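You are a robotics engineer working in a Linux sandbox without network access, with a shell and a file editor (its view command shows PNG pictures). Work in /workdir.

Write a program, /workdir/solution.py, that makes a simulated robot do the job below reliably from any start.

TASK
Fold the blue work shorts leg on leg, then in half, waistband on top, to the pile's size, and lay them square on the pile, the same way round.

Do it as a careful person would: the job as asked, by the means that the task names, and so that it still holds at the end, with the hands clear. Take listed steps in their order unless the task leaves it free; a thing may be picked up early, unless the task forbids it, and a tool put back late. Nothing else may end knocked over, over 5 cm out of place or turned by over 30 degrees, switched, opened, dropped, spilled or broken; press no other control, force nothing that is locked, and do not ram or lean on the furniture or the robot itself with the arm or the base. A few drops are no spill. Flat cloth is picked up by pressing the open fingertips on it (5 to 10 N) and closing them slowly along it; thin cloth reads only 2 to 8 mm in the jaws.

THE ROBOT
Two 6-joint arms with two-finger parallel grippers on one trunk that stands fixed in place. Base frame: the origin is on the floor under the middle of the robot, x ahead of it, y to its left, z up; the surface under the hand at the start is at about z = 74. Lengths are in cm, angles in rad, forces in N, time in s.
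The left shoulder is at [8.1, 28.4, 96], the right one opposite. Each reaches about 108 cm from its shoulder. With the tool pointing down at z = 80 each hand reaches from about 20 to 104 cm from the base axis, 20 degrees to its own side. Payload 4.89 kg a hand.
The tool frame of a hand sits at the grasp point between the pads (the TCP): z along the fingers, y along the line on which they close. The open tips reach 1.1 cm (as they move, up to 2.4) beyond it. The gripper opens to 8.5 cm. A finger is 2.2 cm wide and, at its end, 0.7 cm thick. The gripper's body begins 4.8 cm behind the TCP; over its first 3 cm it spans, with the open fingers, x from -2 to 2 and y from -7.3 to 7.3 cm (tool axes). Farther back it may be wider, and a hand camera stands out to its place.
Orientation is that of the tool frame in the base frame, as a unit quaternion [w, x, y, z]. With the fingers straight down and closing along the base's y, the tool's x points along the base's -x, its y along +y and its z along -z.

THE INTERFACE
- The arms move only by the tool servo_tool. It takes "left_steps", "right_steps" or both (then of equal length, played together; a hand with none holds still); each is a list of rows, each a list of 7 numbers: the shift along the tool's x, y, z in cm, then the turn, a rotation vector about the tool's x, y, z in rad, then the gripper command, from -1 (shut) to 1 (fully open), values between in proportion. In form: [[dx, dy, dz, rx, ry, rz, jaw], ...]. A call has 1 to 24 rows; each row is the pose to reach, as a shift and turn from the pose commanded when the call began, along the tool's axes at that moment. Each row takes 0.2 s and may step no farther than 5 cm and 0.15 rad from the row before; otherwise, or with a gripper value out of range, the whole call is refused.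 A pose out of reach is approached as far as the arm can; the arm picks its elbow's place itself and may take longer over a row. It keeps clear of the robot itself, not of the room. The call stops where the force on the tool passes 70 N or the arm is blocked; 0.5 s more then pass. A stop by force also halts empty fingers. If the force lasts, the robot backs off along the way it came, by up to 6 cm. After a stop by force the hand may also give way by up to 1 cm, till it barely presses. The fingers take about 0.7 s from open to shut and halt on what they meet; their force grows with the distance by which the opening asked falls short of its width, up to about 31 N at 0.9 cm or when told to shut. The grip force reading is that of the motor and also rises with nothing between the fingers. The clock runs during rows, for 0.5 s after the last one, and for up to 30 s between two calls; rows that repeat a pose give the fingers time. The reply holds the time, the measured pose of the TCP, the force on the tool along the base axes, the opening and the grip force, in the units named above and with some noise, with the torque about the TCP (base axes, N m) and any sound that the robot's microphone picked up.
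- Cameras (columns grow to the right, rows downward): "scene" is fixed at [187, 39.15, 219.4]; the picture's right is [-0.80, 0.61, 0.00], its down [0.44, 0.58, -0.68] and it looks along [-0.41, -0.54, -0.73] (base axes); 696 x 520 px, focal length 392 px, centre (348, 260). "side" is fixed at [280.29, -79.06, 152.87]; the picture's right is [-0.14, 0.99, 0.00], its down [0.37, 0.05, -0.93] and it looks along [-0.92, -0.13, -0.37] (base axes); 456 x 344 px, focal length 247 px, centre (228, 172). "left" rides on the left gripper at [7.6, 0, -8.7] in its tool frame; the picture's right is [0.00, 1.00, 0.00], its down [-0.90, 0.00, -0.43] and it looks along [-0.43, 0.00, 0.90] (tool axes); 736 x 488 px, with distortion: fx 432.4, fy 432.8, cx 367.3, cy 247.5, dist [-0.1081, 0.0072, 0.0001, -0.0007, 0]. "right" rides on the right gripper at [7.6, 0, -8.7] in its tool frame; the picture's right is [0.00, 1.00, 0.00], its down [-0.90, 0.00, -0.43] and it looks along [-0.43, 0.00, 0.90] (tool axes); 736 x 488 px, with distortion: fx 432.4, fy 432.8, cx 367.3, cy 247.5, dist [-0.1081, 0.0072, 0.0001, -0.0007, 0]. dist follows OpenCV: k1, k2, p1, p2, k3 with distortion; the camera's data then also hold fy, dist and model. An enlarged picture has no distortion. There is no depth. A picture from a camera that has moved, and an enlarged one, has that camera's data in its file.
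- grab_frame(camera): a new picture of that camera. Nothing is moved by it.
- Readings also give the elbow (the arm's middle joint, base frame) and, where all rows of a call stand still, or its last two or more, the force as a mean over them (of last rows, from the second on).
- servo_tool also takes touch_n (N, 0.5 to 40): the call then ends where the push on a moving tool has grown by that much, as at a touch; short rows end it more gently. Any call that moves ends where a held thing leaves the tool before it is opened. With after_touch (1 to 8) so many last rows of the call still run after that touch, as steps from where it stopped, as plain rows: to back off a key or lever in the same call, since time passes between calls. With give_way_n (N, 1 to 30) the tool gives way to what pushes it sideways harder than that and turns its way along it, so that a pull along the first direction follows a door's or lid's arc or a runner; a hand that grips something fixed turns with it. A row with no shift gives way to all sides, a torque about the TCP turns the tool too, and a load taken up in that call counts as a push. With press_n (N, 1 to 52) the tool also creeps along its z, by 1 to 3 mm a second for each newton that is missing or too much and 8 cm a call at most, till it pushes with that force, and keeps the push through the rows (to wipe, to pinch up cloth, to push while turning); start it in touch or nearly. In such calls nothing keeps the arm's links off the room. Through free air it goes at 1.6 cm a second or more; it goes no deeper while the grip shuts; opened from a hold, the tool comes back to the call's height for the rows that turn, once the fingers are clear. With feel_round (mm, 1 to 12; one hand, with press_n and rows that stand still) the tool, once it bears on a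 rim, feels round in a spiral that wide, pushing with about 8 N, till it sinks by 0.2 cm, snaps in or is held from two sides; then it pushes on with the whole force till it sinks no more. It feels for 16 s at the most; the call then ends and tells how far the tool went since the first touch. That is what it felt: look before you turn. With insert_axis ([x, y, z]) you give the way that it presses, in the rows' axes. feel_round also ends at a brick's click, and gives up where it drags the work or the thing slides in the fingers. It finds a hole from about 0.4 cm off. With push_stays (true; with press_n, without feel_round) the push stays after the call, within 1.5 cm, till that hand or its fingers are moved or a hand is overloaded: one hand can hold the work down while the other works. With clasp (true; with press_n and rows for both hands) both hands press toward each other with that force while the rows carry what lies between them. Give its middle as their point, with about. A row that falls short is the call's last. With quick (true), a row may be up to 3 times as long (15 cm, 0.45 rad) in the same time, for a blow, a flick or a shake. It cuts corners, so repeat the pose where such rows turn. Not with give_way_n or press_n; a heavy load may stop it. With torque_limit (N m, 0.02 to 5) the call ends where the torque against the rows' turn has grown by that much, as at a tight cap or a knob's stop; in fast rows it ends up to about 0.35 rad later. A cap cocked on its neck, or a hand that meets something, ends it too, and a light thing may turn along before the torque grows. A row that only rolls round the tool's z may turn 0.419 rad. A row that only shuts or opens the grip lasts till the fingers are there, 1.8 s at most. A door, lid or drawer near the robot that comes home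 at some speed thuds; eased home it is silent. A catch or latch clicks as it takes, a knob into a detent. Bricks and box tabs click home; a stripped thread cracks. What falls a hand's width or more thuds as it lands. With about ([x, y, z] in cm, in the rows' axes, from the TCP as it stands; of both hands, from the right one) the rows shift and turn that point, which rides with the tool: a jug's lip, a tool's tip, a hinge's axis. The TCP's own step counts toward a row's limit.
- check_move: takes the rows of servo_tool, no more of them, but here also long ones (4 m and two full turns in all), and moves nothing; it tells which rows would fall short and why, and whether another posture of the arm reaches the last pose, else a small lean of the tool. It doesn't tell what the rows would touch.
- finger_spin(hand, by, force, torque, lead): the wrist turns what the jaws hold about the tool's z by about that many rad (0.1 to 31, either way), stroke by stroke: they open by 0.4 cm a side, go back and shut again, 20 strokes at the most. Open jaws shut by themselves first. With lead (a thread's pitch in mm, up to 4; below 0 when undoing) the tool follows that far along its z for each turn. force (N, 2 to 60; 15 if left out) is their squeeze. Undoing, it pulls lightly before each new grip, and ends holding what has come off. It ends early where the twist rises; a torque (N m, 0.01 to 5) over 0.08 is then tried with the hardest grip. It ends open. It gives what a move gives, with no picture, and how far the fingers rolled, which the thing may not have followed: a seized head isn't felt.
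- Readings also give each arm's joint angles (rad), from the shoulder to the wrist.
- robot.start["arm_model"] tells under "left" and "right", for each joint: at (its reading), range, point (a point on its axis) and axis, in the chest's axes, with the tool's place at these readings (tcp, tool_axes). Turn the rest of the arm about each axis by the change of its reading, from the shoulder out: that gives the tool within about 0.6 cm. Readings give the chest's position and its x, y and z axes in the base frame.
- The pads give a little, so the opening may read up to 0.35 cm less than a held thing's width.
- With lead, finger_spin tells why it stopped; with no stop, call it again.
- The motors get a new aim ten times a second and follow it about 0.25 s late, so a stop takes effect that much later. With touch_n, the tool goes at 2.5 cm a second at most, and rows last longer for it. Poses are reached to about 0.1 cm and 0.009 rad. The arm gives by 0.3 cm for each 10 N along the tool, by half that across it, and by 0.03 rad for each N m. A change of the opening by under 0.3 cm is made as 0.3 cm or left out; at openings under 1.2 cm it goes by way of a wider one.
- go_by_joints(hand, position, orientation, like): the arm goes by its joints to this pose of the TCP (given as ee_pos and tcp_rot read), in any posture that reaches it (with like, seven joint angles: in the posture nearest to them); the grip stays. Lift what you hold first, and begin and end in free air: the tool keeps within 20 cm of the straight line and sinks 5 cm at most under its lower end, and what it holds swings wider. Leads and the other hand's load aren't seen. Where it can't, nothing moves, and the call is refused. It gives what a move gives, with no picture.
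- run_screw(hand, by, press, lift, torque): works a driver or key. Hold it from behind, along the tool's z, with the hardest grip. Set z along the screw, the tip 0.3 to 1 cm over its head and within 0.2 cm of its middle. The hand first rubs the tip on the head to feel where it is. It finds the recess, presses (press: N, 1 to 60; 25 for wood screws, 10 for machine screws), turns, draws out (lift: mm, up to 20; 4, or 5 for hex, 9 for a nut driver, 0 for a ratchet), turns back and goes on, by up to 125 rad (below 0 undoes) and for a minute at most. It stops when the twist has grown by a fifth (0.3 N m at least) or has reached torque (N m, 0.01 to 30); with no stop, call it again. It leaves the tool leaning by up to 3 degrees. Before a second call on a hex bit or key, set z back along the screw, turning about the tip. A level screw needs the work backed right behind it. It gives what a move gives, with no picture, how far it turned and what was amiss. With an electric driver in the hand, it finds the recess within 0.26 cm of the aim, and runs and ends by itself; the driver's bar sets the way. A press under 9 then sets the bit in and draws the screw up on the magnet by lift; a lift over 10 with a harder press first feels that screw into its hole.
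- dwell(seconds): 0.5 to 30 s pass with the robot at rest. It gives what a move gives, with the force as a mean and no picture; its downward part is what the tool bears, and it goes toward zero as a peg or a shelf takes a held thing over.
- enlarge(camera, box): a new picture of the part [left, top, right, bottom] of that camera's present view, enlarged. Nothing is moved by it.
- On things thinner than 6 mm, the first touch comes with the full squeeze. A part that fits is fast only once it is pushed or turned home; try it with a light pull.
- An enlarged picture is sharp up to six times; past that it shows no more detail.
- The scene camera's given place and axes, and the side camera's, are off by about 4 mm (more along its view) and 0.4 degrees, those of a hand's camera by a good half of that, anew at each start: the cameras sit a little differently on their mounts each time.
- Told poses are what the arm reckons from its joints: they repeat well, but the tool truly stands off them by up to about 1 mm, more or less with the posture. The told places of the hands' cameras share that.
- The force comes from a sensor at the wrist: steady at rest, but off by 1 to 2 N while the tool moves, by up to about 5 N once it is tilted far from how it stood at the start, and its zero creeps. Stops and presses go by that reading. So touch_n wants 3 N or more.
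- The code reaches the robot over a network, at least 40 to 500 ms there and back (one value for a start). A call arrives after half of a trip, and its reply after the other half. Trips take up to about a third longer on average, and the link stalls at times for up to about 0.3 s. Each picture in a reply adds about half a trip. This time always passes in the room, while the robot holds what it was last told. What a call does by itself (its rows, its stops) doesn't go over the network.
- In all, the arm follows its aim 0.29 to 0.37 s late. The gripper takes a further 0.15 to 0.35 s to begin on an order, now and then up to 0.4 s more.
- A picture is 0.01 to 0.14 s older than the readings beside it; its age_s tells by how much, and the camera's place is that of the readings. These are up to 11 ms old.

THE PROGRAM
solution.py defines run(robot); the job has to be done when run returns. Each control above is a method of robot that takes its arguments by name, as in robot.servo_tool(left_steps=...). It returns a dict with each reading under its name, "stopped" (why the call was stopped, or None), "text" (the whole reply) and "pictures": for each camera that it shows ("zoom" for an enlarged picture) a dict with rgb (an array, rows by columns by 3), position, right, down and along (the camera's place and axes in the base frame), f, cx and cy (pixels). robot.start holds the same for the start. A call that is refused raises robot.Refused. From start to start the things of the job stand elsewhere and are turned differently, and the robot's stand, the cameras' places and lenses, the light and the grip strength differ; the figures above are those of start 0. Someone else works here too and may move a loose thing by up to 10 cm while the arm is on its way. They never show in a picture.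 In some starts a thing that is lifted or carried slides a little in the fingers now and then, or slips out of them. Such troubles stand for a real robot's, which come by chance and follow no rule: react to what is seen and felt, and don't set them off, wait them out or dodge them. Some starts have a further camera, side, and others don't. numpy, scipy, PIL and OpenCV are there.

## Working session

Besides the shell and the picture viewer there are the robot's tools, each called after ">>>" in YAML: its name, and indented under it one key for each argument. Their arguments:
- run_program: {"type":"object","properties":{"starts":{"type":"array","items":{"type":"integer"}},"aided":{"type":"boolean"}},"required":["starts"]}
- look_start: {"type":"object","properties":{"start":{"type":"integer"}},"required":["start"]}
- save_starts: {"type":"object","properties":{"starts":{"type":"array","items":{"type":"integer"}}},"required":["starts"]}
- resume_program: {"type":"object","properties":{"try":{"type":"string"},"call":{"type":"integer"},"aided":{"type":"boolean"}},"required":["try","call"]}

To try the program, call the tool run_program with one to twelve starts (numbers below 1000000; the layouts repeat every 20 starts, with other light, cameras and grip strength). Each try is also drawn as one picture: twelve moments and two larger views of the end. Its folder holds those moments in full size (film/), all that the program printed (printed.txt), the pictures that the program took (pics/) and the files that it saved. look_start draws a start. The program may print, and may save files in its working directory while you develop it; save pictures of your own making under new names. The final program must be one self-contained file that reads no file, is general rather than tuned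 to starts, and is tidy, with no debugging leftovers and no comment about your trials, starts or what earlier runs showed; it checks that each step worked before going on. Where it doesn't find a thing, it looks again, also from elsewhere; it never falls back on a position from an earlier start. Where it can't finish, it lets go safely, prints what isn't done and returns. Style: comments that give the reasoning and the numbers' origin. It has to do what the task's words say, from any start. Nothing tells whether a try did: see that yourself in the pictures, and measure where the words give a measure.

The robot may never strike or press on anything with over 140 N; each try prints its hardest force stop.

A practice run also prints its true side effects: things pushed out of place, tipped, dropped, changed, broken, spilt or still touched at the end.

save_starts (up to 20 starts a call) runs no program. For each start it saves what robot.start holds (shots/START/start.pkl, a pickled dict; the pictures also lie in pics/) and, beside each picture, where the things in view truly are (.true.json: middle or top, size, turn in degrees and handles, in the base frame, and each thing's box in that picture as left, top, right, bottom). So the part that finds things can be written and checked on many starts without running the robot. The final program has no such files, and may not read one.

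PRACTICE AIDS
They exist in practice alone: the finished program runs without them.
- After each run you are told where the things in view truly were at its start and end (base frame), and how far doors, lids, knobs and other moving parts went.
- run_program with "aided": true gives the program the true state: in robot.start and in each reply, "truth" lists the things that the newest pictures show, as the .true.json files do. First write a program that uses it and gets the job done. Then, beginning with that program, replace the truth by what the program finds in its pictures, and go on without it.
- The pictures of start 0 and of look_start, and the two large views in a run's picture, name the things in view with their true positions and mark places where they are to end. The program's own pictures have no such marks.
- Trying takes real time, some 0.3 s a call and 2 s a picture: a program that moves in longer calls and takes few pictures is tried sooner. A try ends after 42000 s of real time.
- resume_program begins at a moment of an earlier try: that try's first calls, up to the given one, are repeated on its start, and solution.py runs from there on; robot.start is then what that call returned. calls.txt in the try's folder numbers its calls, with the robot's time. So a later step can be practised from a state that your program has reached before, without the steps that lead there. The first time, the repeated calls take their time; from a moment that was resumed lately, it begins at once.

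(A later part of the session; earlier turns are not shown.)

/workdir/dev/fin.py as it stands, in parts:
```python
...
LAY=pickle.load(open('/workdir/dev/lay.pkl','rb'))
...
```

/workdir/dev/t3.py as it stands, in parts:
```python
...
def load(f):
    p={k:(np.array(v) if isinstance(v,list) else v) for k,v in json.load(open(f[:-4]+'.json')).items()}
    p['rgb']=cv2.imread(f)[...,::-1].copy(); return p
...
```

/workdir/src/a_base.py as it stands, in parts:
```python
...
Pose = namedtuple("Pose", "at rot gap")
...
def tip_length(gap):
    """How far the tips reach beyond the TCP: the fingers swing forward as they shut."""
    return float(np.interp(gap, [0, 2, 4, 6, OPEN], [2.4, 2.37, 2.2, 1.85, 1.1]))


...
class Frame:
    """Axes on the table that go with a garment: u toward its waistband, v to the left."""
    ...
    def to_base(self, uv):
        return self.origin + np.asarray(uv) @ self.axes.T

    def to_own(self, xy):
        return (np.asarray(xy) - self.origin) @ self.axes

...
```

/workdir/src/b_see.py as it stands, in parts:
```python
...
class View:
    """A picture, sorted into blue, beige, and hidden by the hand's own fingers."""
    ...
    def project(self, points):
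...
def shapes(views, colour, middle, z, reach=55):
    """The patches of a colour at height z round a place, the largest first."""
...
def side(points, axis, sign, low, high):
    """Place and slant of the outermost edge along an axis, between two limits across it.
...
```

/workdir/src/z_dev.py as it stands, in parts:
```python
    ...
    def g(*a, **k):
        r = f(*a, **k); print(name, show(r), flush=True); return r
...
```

View /workdir/dev/a.png

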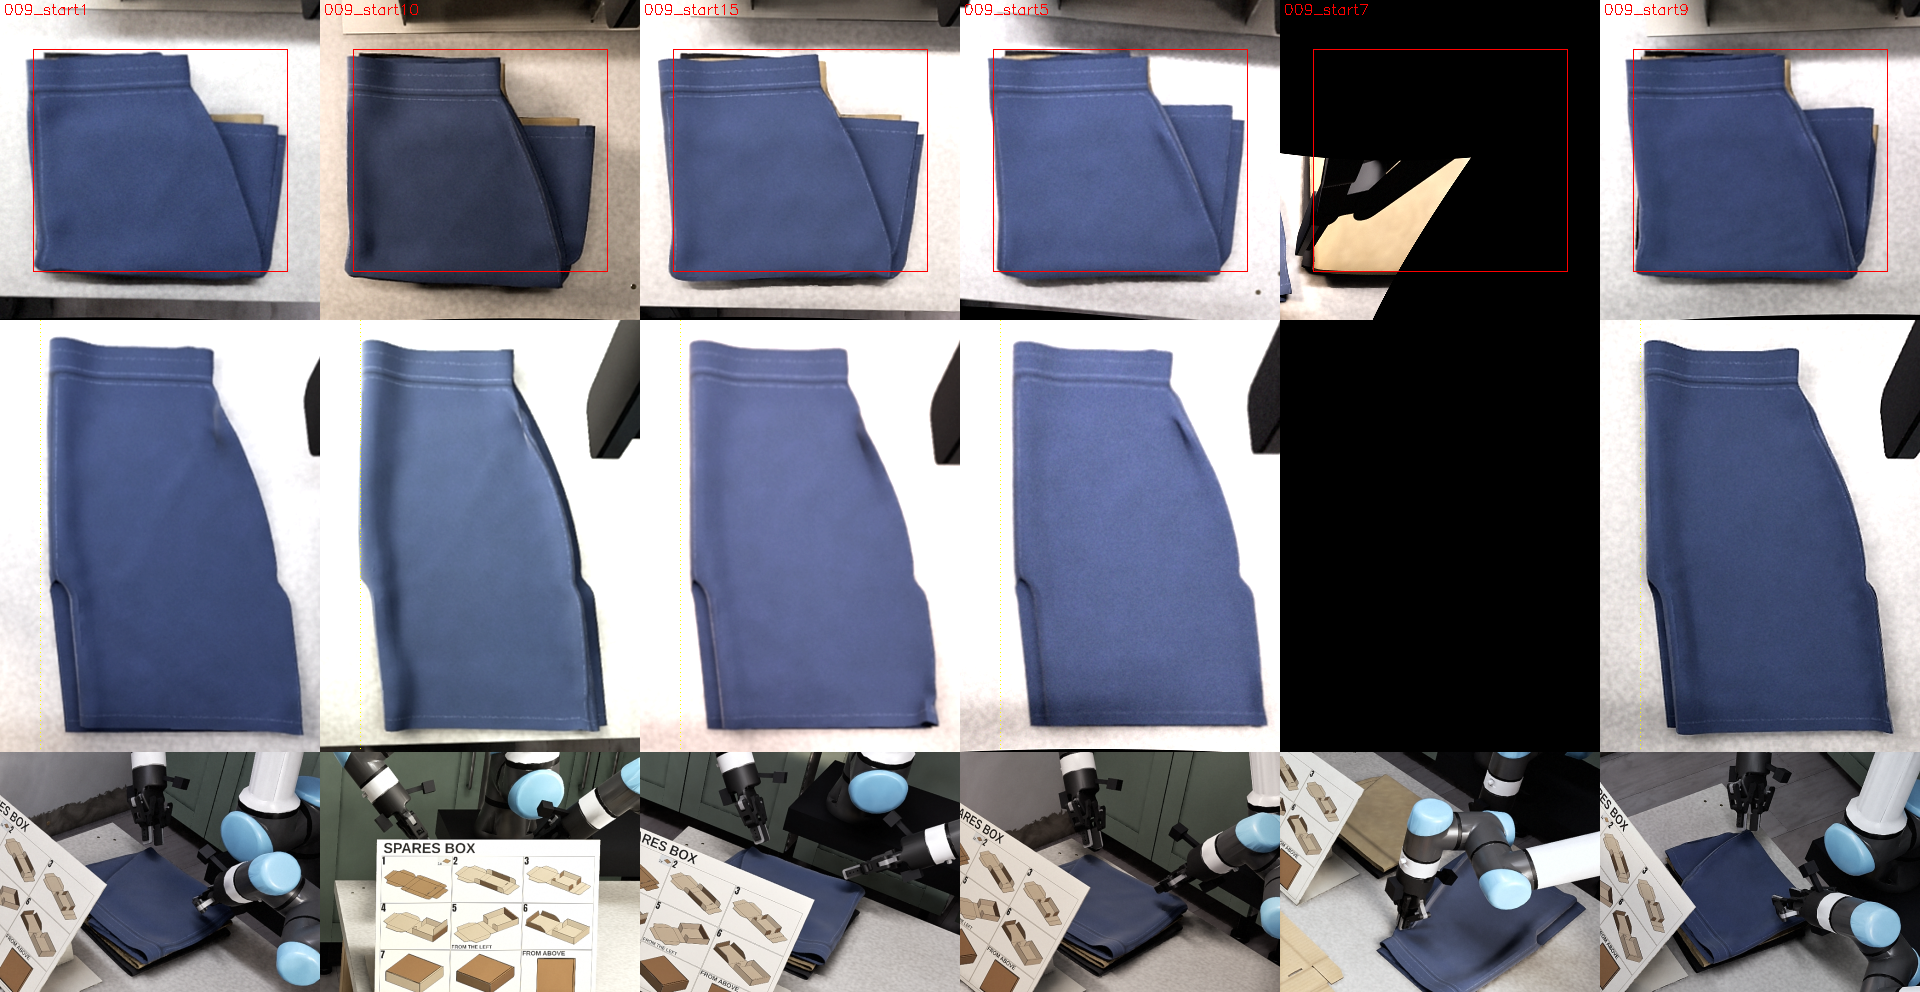

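```bash
cd /workdir && ls shots/5 shots/5/pics; python3 -c "
import json,glob
t=json.load(open(glob.glob('shots/5/pics/*scene.true.json')[0]))
t=t['things'] if isinstance(t,dict) else t
for o in t: print(o)
"; cat dev/t1.py; cat runs/007_start32/solution.py | tail -60
```

```text
shots/5:
pics
start.pkl

shots/5/pics:
000_left.json
000_left.png
000_left.true.json
000_right.json
000_right.png
000_right.true.json
000_scene.json
000_scene.png
000_scene.true.json
000_side.json
000_side.png
000_side.true.json
{'name': 'blue work shorts', 'centre': [61.5, 3.9, 74.3], 'corners': [[37.8, 35.7, 74.7], [37.7, -27.8, 74.6], [85.6, -16.0, 74.7], [85.6, 23.3, 75.1]], 'top_z': 75.9, 'own_corners': [[37.8, 35.7, 74.7], [37.7, -27.8, 74.6], [85.6, -16.0, 74.7], [85.6, 23.3, 75.1]], 'lies_open': 1.0, 'neck': [85.7, 3.9, 74.2], 'box': [470, 273, 654, 390]}
exec(open('/workdir/src/a_base.py').read()+open('/workdir/src/b_see.py').read())
import pickle,glob,time
LAY=pickle.load(open('/workdir/dev/lay.pkl','rb'))
def V(o):
    h=o[1]; q=o[3][h+'_tcp_rot']
    return View(o[2],Pose(np.array(o[3][h+'_ee_pos']),Rotation.from_quat([*q[1:],q[0]]),o[3][h+'_gripper_width']))
if __name__=='__main__':
  ims=[]
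  for d in sorted(glob.glob('/workdir/runs/007_start*')):
    out,st=pickle.load(open(d+'/survey.pkl','rb')); T=LAY[int(d[-2:])%20]; t0=time.time()
    r=shapes([View(st['pictures']['scene'])],'blue',(55,0),TABLE,75)
    c=r[0].cells.mean(0)
    vs=[V(o) for o in out[:5]]
    sh=shapes(vs[:2],'blue',c,TABLE+CLOTH)[0]; S=Shorts(sh)
    print(d[-2:],'rough',[int(x.area) for x in r[:3]],(c-T[:2]).round(0),f'A{sh.area:.0f} seen{sh.seen:.2f} err',(S.frame.origin-T[:2]).round(2),f'{S.frame.yaw-T[2]:.2f} L{S.length:.1f} hw{S.half_width:.1f} skew{S.skew:.2f} e {S.edge(3.5):.2f} {S.edge(39):.2f}',end=' | hover ')
    for v,u in zip(vs[3:],(39,3.5)):
        s=shapes([v],'blue',S.frame.to_base([u,25]),TABLE+CLOTH,14)[0]; m=misfit(S.outline,S.frame,s.rim)
        print(f'{np.median(m):.2f}/{np.percentile(m,80):.2f} {side(S.frame.to_own(s.rim),1,1,u-1.5,u+1.5)[0]:.2f}',end=' ')
    ps=shapes([vs[2]],'beige',(45,-52),77.2,45); P=Pile(ps[0],77.2); G=Frame(*T[3:])
    print(f'| pile A{ps[0].area:.0f} s{ps[0].seen:.2f}',G.to_own(P.frame.origin).round(2),f'{P.frame.yaw-T[5]:.2f} L{P.length:.1f} W{P.width:.1f}',P.waistband_far,f'z{height_of(vs[1:3],"beige",ps[0].cells.mean(0)):.1f} t{time.time()-t0:.1f}')
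    if len(ims)<6:
      for v in (vs[0],vs[2],vs[3]):
        im=v.camera['rgb'][...,::-1].copy(); im[v.colour['blue']>0,2]=0;im[v.colour['beige']>0,0]=0; im[v.clear==0,1]=120; ims.append(cv2.resize(im,(552,366)))
  cv2.imwrite('/workdir/dev/a.png',np.vstack([np.hstack(ims[:3]),np.hstack(ims[3:])]))
        return rep['text']
    def pic(s, cam):
        rep = s.r.grab_frame(camera=cam); return rep['pictures'][cam]
    def zoom(s, P, half=40, cam='scene'):
        c = s.cams[cam]; d = np.array(P, float) - c['position']; z = d @ c['along']
        u = d @ c['right'] / z * c['f'] + c['cx']; v = d @ c['down'] / z * c['f'] + c['cy']; r = half / z * c['f']
        H, W = c['rgb'].shape[:2]
        return s.r.enlarge(camera=cam, box=[int(max(0, u - r)), int(max(0, v - r * .75)), int(min(W, u + r)), int(min(H, v + r * .75))])['pictures']['zoom']
def ry(d): return Rot.from_euler('y',d,degrees=True)
def rx(d): return Rot.from_euler('x',d,degrees=True)
def rz(d): return Rot.from_euler('z',d,degrees=True)
def tip(w): return float(np.interp(w,[0,2,4,6,8.5],[2.4,2.37,2.2,1.85,1.1]))
def truth(b,tag='',cam='scene'):
    rep=b.r.grab_frame(camera=cam); t=rep['truth']; t=t['things'] if isinstance(t,dict) else t
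    for o in t:
        if 'blue work' in o['name']:
            print('TRUTH',tag,{k:v for k,v in o.items() if k not in('box','name','corners')},flush=True); return o
H=('left','right')
def thing(b,name):
    t=b.r.start['truth']; t=t['things'] if isinstance(t,dict) else t
    return [o for o in t if name in o['name']][0]
def phase1(b):
    o=thing(b,'blue work'); c=np.array(o['own_corners']); m=(c[0]+c[1])/2; n=np.array(o['neck'])
    F=rz(np.degrees(np.arctan2(n[1]-m[1],n[0]-m[0]))); O=np.array([m[0],m[1],74.])
    W=3.4; j=jaw_for(W)
    edge={'left':np.array([39,22.7,0]),'right':np.array([3.5,31.15,0])}
    yaw={'left':16,'right':8}
    nrm={h:rz(yaw[h]).apply([0,1,0]) for h in H}; R0={h:F*rz(yaw[h])*ori() for h in H}
    p={h:O+F.apply(edge[h]+nrm[h]*(.3-W/2))+[0,0,tip(W)+.4] for h in H}
    b.go('pre', left=[(p['left']+[0,0,14],R0['left'],j),(p['left']+[0,0,4],),(p['left']+[0,0,.3],)], right=[(p['right']+[0,-25,10],R0['right'],j),(p['right']+[0,-6,4],),(p['right']+[0,0,.3],)])
    b.play({h:[b.cur(h)]*5 for h in H},'press',press_n=7)
    ws=np.linspace(W,.4,8)[1:]; N={h:F.apply(nrm[h]) for h in H}
    b.play({h:[(b.p[h]-N[h]*(W-w)/2,b.R[h],jaw_for(w) if w>1.2 else -1) for w in ws]+[(b.p[h]-N[h]*(W-.4)/2,b.R[h],-1)]*2 for h in H},'pinch',press_n=7)
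    P={'left':[],'right':[]}
    for h in H:
        q=F.inv().apply(b.p[h]-O); d=q[1]
        for a in np.linspace(0,np.pi,25)[1:]:
            s=a/np.pi; roll=np.interp(s,[0,.25,.7,1],[0,35,35,10]) if h=='right' else np.interp(s,[0,.4,.7,1],[0,20,20,10])
            P[h].append((O+F.apply([q[0],d*np.cos(a)+.4*s,q[2]+.65*d*abs(np.sin(a))**1.3+1.9*s]),F*rx(roll)*rz(yaw[h]*np.cos(a))*ori(),-1))
    b.play(P,'flip'); b.pic('left'); b.pic('right'); truth(b,'flipped')
    j=jaw_for(2.5); N={h:F.apply(rz(-yaw[h]).apply([0,-1,0])) for h in H}
    b.play({h:[(b.p[h],b.R[h],j)]+[(b.p[h]+N[h]*k+[0,0,z],b.R[h],j) for k,z in((1,0),(2,.1),(3,.3),(4,.8),(4.5,2),(4.5,4))] for h in P},'release')
    b.go('look', left=(O+[25,15,25],ori(90,20,-90),1), right=(O+[17,-25,38],ori(0,15,180),1))
    b.pic('right'); b.zoom(O+[24,-12,2],40); truth(b,'end1')
    return O,F
def run(robot):
    b = Bot(robot); b.cams = robot.start['pictures']; b.say=lambda *a:None
    o=thing(b,'blue work'); c=np.array(o['own_corners']); m=(c[0]+c[1])/2; n=np.array(o['neck'])
    F=rz(np.degrees(np.arctan2(n[1]-m[1],n[0]-m[0]))); O=np.array([m[0],m[1],74.])
    out=[]
    def shot(tag,cam):
        rep=robot.grab_frame(camera=cam); out.append((tag,cam,rep['pictures'][cam],{k:v for k,v in b.last.items() if k not in('pictures','truth')},rep['truth']))
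    b.go('look', left=(O+[19,17,40],ori(0,15,180),1), right=(O+[19,-17,40],ori(0,15,180),1))
    shot('look','left'); shot('look','right')
    b.go('pile', right=([42,-52,114],ori(0,18,180),1)); shot('pile','right')
    edge={'left':np.array([39,22.7,0]),'right':np.array([3.5,31.15,0])}; yaw={'left':16,'right':8}; j=jaw_for(3.4)
    R0={h:F*rz(yaw[h])*ori() for h in H}; p={h:O+F.apply(edge[h])+[0,-1.4,7] for h in H}
    b.go('pre', left=[(p['left']+[0,0,20],R0['left'],j),(p['left']+[0,0,4],),(p['left'],)], right=[(p['right']+[4,-35,12],R0['right'],j),(p['right']+[0,-8,0],),(p['right'],)])
    shot('hover','left'); shot('hover','right'); shot('hover','scene')
    pickle.dump((out,{k:v for k,v in robot.start.items()}),open('survey.pkl','wb'))
```

```bash
cd /workdir && python3 -c "
import json,glob
for f in glob.glob('shots/0/pics/*.true.json')+glob.glob('shots/1/pics/*scene.true.json'):
    t=json.load(open(f))
    t=t['things'] if isinstance(t,dict) else t
    print(f)
    for o in t: print('  ',o)
"; python3 dev/t1.py
```

```text
shots/0/pics/000_side.true.json
   {'name': 'blue work shorts', 'centre': [54.1, 15.9, 74.3], 'corners': [[30.6, 47.8, 74.6], [30.1, -15.6, 74.6], [78.1, -4.1, 74.7], [78.3, 35.2, 75.1]], 'top_z': 75.8, 'own_corners': [[30.6, 47.8, 74.6], [30.1, -15.6, 74.6], [78.1, -4.1, 74.7], [78.3, 35.2, 75.1]], 'lies_open': 1.0, 'neck': [78.3, 15.7, 74.2], 'box': [325, 154, 402, 176]}
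   {'name': 'spares box right front ear', 'centre': [89.9, -11.1, 74.1], 'handles': [[90.4, -8.8, 74.1]], 'moves': 'turns', 'axis': [1.0, 0.0, 0.0], 'pivot': [89.9, -14.0, 74.1], 'now': -0.0, 'shut_open': [90.0, 0.0]}
   {'name': 'spares box right side', 'centre': [89.9, -22.8, 74.1], 'moves': 'turns', 'axis': [0.0, 1.0, 0.0], 'pivot': [92.4, -22.8, 74.1], 'now': 0.0, 'shut_open': [90.0, 0.0], 'box': [319, 176, 343, 180]}
   {'name': 'folded beige shorts', 'centre': [46.8, -44.9, 76.4], 'size': [31.7, 27.8, 1.6], 'yaw': -91.0, 'tilt': 0, 'foot_top_z': [75.6, 77.2]}
   {'name': 'folded black shorts', 'centre': [45.9, -44.9, 74.8], 'size': [31.7, 27.8, 1.6], 'yaw': -94.0, 'tilt': 0, 'foot_top_z': [73.7, 75.8]}
shots/0/pics/000_scene.true.json
   {'name': 'blue work shorts', 'centre': [54.1, 15.9, 74.3], 'corners': [[30.6, 47.8, 74.6], [30.1, -15.6, 74.6], [78.1, -4.1, 74.7], [78.3, 35.2, 75.1]], 'top_z': 75.8, 'own_corners': [[30.6, 47.8, 74.6], [30.1, -15.6, 74.6], [78.1, -4.1, 74.7], [78.3, 35.2, 75.1]], 'lies_open': 1.0, 'neck': [78.3, 15.7, 74.2], 'box': [486, 254, 657, 383]}
   {'name': 'spares box right front ear', 'centre': [89.9, -11.1, 74.1], 'handles': [[90.4, -8.8, 74.1]], 'moves': 'turns', 'axis': [1.0, 0.0, 0.0], 'pivot': [89.9, -14.0, 74.1], 'now': -0.0, 'shut_open': [90.0, 0.0], 'box': [447, 314, 463, 328]}
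   {'name': 'spares box right side', 'centre': [89.9, -22.8, 74.1], 'moves': 'turns', 'axis': [0.0, 1.0, 0.0], 'pivot': [92.4, -22.8, 74.1], 'now': 0.0, 'shut_open': [90.0, 0.0], 'box': [419, 289, 454, 318]}
   {'name': 'folded beige shorts', 'centre': [46.8, -44.9, 76.4], 'size': [31.7, 27.8, 1.6], 'yaw': -91.0, 'tilt': 0, 'foot_top_z': [75.6, 77.2], 'box': [447, 212, 503, 264]}
   {'name': 'folded black shorts', 'centre': [45.9, -44.9, 74.8], 'size': [31.7, 27.8, 1.6], 'yaw': -94.0, 'tilt': 0, 'foot_top_z': [73.7, 75.8], 'box': [455, 242, 503, 267]}
shots/0/pics/000_right.true.json
   {'name': 'blue work shorts', 'centre': [54.1, 15.9, 74.3], 'corners': [[30.6, 47.8, 74.6], [30.1, -15.6, 74.6], [78.1, -4.1, 74.7], [78.3, 35.2, 75.1]], 'top_z': 75.8, 'own_corners': [[30.6, 47.8, 74.6], [30.1, -15.6, 74.6], [78.1, -4.1, 74.7], [78.3, 35.2, 75.1]], 'lies_open': 1.0, 'neck': [78.3, 15.7, 74.2], 'box': [325, -30, 760, 321]}
   {'name': 'spares box right front ear', 'centre': [89.9, -11.1, 74.1], 'handles': [[90.4, -8.8, 74.1]], 'moves': 'turns', 'axis': [1.0, 0.0, 0.0], 'pivot': [89.9, -14.0, 74.1], 'now': -0.0, 'shut_open': [90.0, 0.0], 'box': [337, 388, 391, 417]}
   {'name': 'spares box right side', 'centre': [89.9, -22.8, 74.1], 'moves': 'turns', 'axis': [0.0, 1.0, 0.0], 'pivot': [92.4, -22.8, 74.1], 'now': 0.0, 'shut_open': [90.0, 0.0], 'box': [214, 384, 339, 419]}
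   {'name': 'folded beige shorts', 'centre': [46.8, -44.9, 76.4], 'size': [31.7, 27.8, 1.6], 'yaw': -91.0, 'tilt': 0, 'foot_top_z': [75.6, 77.2], 'box': [-26, -21, 144, 156]}
   {'name': 'folded black shorts', 'centre': [45.9, -44.9, 74.8], 'size': [31.7, 27.8, 1.6], 'yaw': -94.0, 'tilt': 0, 'foot_top_z': [73.7, 75.8], 'box': [-24, -22, 155, 165]}
shots/0/pics/000_left.true.json
   {'name': 'blue work shorts', 'centre': [54.1, 15.9, 74.3], 'corners': [[30.6, 47.8, 74.6], [30.1, -15.6, 74.6], [78.1, -4.1, 74.7], [78.3, 35.2, 75.1]], 'top_z': 75.8, 'own_corners': [[30.6, 47.8, 74.6], [30.1, -15.6, 74.6], [78.1, -4.1, 74.7], [78.3, 35.2, 75.1]], 'lies_open': 1.0, 'neck': [78.3, 15.7, 74.2], 'box': [-28, -29, 438, 237]}
   {'name': 'spares box right front ear', 'centre': [89.9, -11.1, 74.1], 'handles': [[90.4, -8.8, 74.1]], 'moves': 'turns', 'axis': [1.0, 0.0, 0.0], 'pivot': [89.9, -14.0, 74.1], 'now': -0.0, 'shut_open': [90.0, 0.0], 'box': [-28, 303, -4, 334]}
   {'name': 'spares box right side', 'centre': [89.9, -22.8, 74.1], 'moves': 'turns', 'axis': [0.0, 1.0, 0.0], 'pivot': [92.4, -22.8, 74.1], 'now': 0.0, 'shut_open': [90.0, 0.0]}
   {'name': 'folded beige shorts', 'centre': [46.8, -44.9, 76.4], 'size': [31.7, 27.8, 1.6], 'yaw': -91.0, 'tilt': 0, 'foot_top_z': [75.6, 77.2]}
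   {'name': 'folded black shorts', 'centre': [45.9, -44.9, 74.8], 'size': [31.7, 27.8, 1.6], 'yaw': -94.0, 'tilt': 0, 'foot_top_z': [73.7, 75.8]}
shots/1/pics/000_scene.true.json
   {'name': 'blue work shorts', 'centre': [48.8, 0.0, 74.3], 'corners': [[25.0, 31.7, 74.7], [25.0, -31.7, 74.7], [73.0, -19.8, 74.7], [72.9, 19.5, 75.1]], 'top_z': 75.8, 'own_corners': [[25.0, 31.7, 74.7], [25.0, -31.7, 74.7], [73.0, -19.8, 74.7], [72.9, 19.5, 75.1]], 'lies_open': 1.0, 'neck': [73.0, 0.0, 74.2], 'box': [441, 256, 624, 380]}
   {'name': 'folded beige shorts', 'centre': [38.6, -53.0, 76.4], 'size': [31.7, 27.8, 1.6], 'yaw': -89.0, 'tilt': 0, 'foot_top_z': [75.6, 77.2], 'box': [429, 218, 493, 266]}
   {'name': 'folded black shorts', 'centre': [37.8, -53.2, 74.8], 'size': [31.7, 27.8, 1.6], 'yaw': -91.0, 'tilt': 0, 'foot_top_z': [73.7, 75.8], 'box': [428, 236, 492, 269]}
   {'name': 'orange packet', 'centre': [94.5, 2.5, 75.2], 'size': [7.0, 4.2, 2.4], 'yaw': -176.0, 'tilt': 0, 'foot_top_z': [74.0, 76.4], 'box': [422, 359, 445, 379]}
20 rough [2336, 187] [25. -1.] A2443 seen1.00 err [0.08 0.03] -0.03 L47.2 hw31.5 skew0.13 e 31.21 22.21 | hover 0.06/0.14 22.34 0.09/0.29 31.29 | pile A652 s0.84 [-13.73  15.57] -1.11 L26.8 W29.9 True z76.8 t1.1
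23 rough [2407, 833, 458] [22. -0.] A2484 seen1.00 err [0.14 0.09] -0.23 L47.6 hw31.5 skew0.09 e 31.46 22.55 | hover 0.06/0.06 22.45 0.14/0.29 31.50 | pile A679 s0.89 [-13.29  15.58] -1.02 L26.6 W29.6 True z76.6 t1.1
25 rough [2196, 76] [24. -2.] A2485 seen1.00 err [-0.17 -0.23] -0.12 L47.7 hw31.5 skew0.16 e 31.38 22.45 | hover 0.13/0.19 22.66 0.16/0.26 31.72 | pile A683 s0.88 [-13.45  15.39] -0.37 L26.8 W30.0 True z77.0 t1.0
26 rough [2416, 274, 52] [23.  1.] A2476 seen1.00 err [ 0.28 -0.19] -0.21 L47.5 hw31.4 skew0.12 e 31.15 22.53 | hover 0.12/0.22 22.76 0.19/0.37 31.60 | pile A702 s0.91 [-13.3   15.41] -0.83 L26.9 W30.0 True z76.8 t1.0
29 rough [2208, 144, 107] [24.  2.] A2492 seen1.00 err [ 0.08 -0.25] -0.25 L47.7 hw31.5 skew0.13 e 31.48 22.49 | hover 0.32/0.48 22.96 0.17/0.38 31.47 | pile A713 s1.00 [-13.35  15.28] -0.89 L26.8 W29.7 True z76.6 t1.0
30 rough [2399, 689, 196] [24. -0.] A2478 seen1.00 err [-0.17 -0.42] -0.10 L47.5 hw31.6 skew0.12 e 31.48 22.48 | hover 0.17/0.36 22.90 0.02/0.19 31.64 | pile A707 s1.00 [-13.3   15.19] -0.84 L26.7 W29.6 True z76.8 t1.0
32 rough [2296, 343, 60] [22.  0.] A2506 seen1.00 err [-0.24  0.07] -0.21 L47.9 hw31.6 skew0.10 e 31.42 22.73 | hover 0.05/0.16 22.77 0.11/0.16 31.68 | pile A733 s0.97 [-13.8   15.66] -0.22 L27.3 W30.1 True z77.2 t1.0
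34 rough [2313, 282, 39] [23.  1.] A2421 seen1.00 err [ 0.03 -0.02] 0.07 L47.1 hw31.0 skew0.11 e 30.97 22.05 | hover 0.20/0.33 22.45 0.22/0.40 31.53 | pile A683 s0.90 [-13.48  15.52] 0.08 L26.6 W29.5 True z76.2 t1.1
35 rough [2339, 238, 25] [23.  0.] A2426 seen1.00 err [ 0.39 -0.13] -0.07 L47.1 hw31.3 skew0.21 e 31.21 22.18 | hover 0.47/0.61 22.67 0.10/0.22 31.28 | pile A601 s0.80 [-13.33  15.11] -0.50 L26.3 W29.5 True z76.0 t1.0
36 rough [2419, 50] [20.  1.] A2459 seen1.00 err [ 0.03 -0.11] -0.01 L47.6 hw31.2 skew0.03 e 31.10 22.37 | hover 0.13/0.13 22.61 0.29/0.49 31.60 | pile A708 s1.00 [-13.72  15.55] 0.11 L26.8 W29.6 True z76.4 t0.9
37 rough [2471, 1283, 561] [20. -1.] A2485 seen1.00 err [ 0.23 -0.4 ] -0.18 L47.6 hw31.7 skew0.21 e 31.67 22.83 | hover 0.22/0.49 23.01 0.22/0.42 31.57 | pile A707 s1.00 [-13.29  14.96] -0.74 L26.6 W29.6 True z76.8 t0.7
38 rough [2399, 462, 114] [20. -1.] A2444 seen1.00 err [ 0.27 -0.07] -0.09 L47.2 hw31.6 skew0.13 e 31.43 22.23 | hover 0.31/0.51 22.60 0.29/0.50 31.19 | pile A697 s0.92 [-13.69  15.11] -0.22 L26.7 W29.6 True z76.8 t0.7
```

View /workdir/start0/pics/000_scene.png

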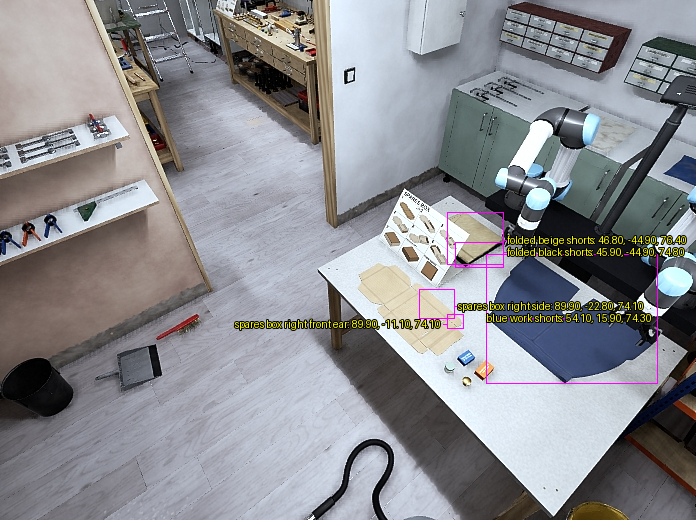

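```bash
cd /workdir && cat > dev/t4.py <<'E'
exec(open('/workdir/dev/fin.py').read().split('cols=[]')[0])
for d in sorted(glob.glob('/workdir/runs/009*')):
    n=int(d.split('start')[-1]); T=LAY[n%20]; F=Frame(*T[:3])
    l=[x for x in open(d+'/printed.txt') if x.startswith('find_shorts')][0]; print(n,np.round(T,2),l.strip())
    ls=[f for f in sorted(glob.glob(d+'/pics/*_left.png')) if '/000_' not in f and load(f)['position'][2]>120 and F.to_own(load(f)['position'][:2])[1]<0]
    if not ls: continue
    v=View(load(ls[-1])); s=shapes([v],'blue',F.to_base([24,-15]),75)[0]; r=F.to_own(s.rim)
    print('   hem',np.round(side(r,0,-1,-28,-6),2),'waist',np.round(side(r,0,1,-17,-4),2),'fold',np.round(side(r,1,1,21,42),2),'right',[round(side(r,1,-1,u-1.5,u+1.5)[0],2) for u in (3,21,39,45)])
E
python3 dev/t4.py
```

```text
1 [ 25.    0.    0.   38.6 -53.    1. ] find_shorts [24.99 -0.14] -0.3 L47.3 hw31.6 skew0.31
   hem [-0.36  0.44] waist [47.65 -2.56] fold [-1.09  0.11] right [np.float64(-32.55), np.float64(-29.36), np.float64(-23.25), np.float64(-21.54)]
10 [ 22.8   7.5  -1.9  41.3 -56.5  -1. ] find_shorts [23.05  8.12] -2.4 L47.1 hw31.1 skew0.26
   hem [-0.04 -0.74] waist [47.14 -1.11] fold [-0.12 -0.62] right [np.float64(-30.39), np.float64(-27.35), np.float64(-21.41), np.float64(-18.97)]
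15 [ 33.4  15.8   0.5  49.7 -43.8   1. ] find_shorts [33.13 15.88] 0.2 L47.4 hw31.4 skew0.10
   hem [0.04 0.19] waist [47.43 -3.69] fold [-1.37 -0.07] right [np.float64(-31.84), np.float64(-28.92), np.float64(-22.49), np.float64(-20.79)]
5 [ 37.8   4.   -0.1  50.8 -57.6   5. ] find_shorts [38.    3.53] -0.2 L47.2 hw31.3 skew0.19
   hem [0.38 0.12] waist [47.39 -3.31] fold [-1.72  0.51] right [np.float64(-32.8), np.float64(-29.69), np.float64(-23.32), np.float64(-21.25)]
7 [ 30.    5.   -0.   46.8 -45.7  -1. ] find_shorts [30.27  4.91] -0.0 L47.3 hw31.4 skew0.18
9 [ 25.5   3.9   4.9  41.9 -53.8  -2. ] find_shorts [25.46  3.97] 4.7 L47.5 hw31.4 skew0.19
   hem [-0.41  1.12] waist [47.14 -1.63] fold [-0.79  0.47] right [np.float64(-30.88), np.float64(-27.99), np.float64(-21.88), np.float64(-19.66)]
```

```bash
cd /workdir && cat > dev/t5.py <<'E'
exec(open('/workdir/dev/fin.py').read().split('cols=[]')[0])
def handpose(p,gap=8.5):
    M=np.array([[0,1,0],[-.9,0,-.43],[-.43,0,.9]]); M/=np.linalg.norm(M,axis=1,keepdims=True)
    R=Rotation.from_matrix(np.array([p['right'],p['down'],p['along']]).T@M)
    return Pose(p['position']-R.apply([7.6,0,-8.7]),R,gap)
def offset(v,p,show=None):
    ys=np.arange(-8,8.001,.02); zs=np.arange(tip_length(p.gap)+.6,-2.5,-.02)
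    Y,Z=np.meshgrid(ys,zs); g=p.at+p.rot.apply(np.stack([np.full(Y.size,1.1),Y.ravel(),Z.ravel()],1))
    im=cv2.remap(v.camera['rgb'],*v.project(g.reshape(*Y.shape,3)),1)
    dark=np.float32(cv2.GaussianBlur(im,(0,0),2).max(2)<55)
    sc=[(dark*np.roll(dark[:,::-1],k,1)).sum() for k in range(-80,81)]
    if show is not None: show.append(cv2.resize(np.vstack([im[...,::-1],np.dstack([dark*255]*3).astype('u1')]),None,fx=.5,fy=.5))
    return (np.argmax(sc)-80)*.01, max(sc)/dark.sum()
if __name__=='__main__':
  for d in sorted(glob.glob('/workdir/runs/009*')):
    n=int(d.split('start')[-1]); T=LAY[n%20]; F=Frame(*T[:3]); print(n,end=' ')
    for h,sg in (('left',1),('right',-1)):
        fs=sorted(glob.glob(d+f'/pics/*_{h}.png')); p=load(fs[1]); P=handpose(p); v=View(p,P); p0=load(fs[0])
        r=F.to_own(shapes([v],'blue',F.to_base([24,0]),74.5)[0].rim)
        print(h,'off',np.round([offset(View(p0),handpose(p0))[0],offset(v,P)[0]],2),'edge',round(side(r,1,sg,2,6)[0]-sg*31.4,2),'gap',np.round([side(r[(r[:,0]<14)&(np.abs(r[:,1])<9)&(r[:,1]*s>0)&(r[:,0]>1.5)],1,s,3,10)[0] for s in(1,-1)],2).mean().round(2),'hem',np.round(side(r,0,-1,*sorted([sg*6,sg*28])),2),end=' | ')
    print()
E
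python3 dev/t5.py
```

```text
1 left off [-0.01  0.  ] edge 0.07 gap -0.18 hem [-0.68 -0.16] | right off [0.06 0.07] edge 0.07 gap -0.31 hem [-0.05 -0.18] | 
10 left off [0.41 0.38] edge 0.15 gap 0.62 hem [ 0.35 -0.09] | right off [0.24 0.29] edge 0.64 gap 0.44 hem [nan nan] | 
15 left off [-0.02  0.  ] edge -0.12 gap 0.06 hem [-0.2  -0.08] | right off [0.08 0.09] edge 0.33 gap 0.04 hem [-0.33  0.06] | 
5 left off [0.07 0.07] edge -0.52 gap -0.09 hem [ 0.12 -0.09] | right off [0.05 0.06] edge -0.17 gap -0.58 hem [ 0.18 -0.21] | 
7 left off [0.17 0.17] edge -0.05 gap 0.26 hem [ 0.3  -0.07] | right off [-0.1  -0.09] edge 0.03 gap -0.35 hem [ 0.3 -0. ] | 
9 left off [0.15 0.14] edge 0.12 gap 0.38 hem [ 0.04 -0.45] | right off [-0.04 -0.05] edge -0.18 gap -0.35 hem [-0.13  0.11] | 
```

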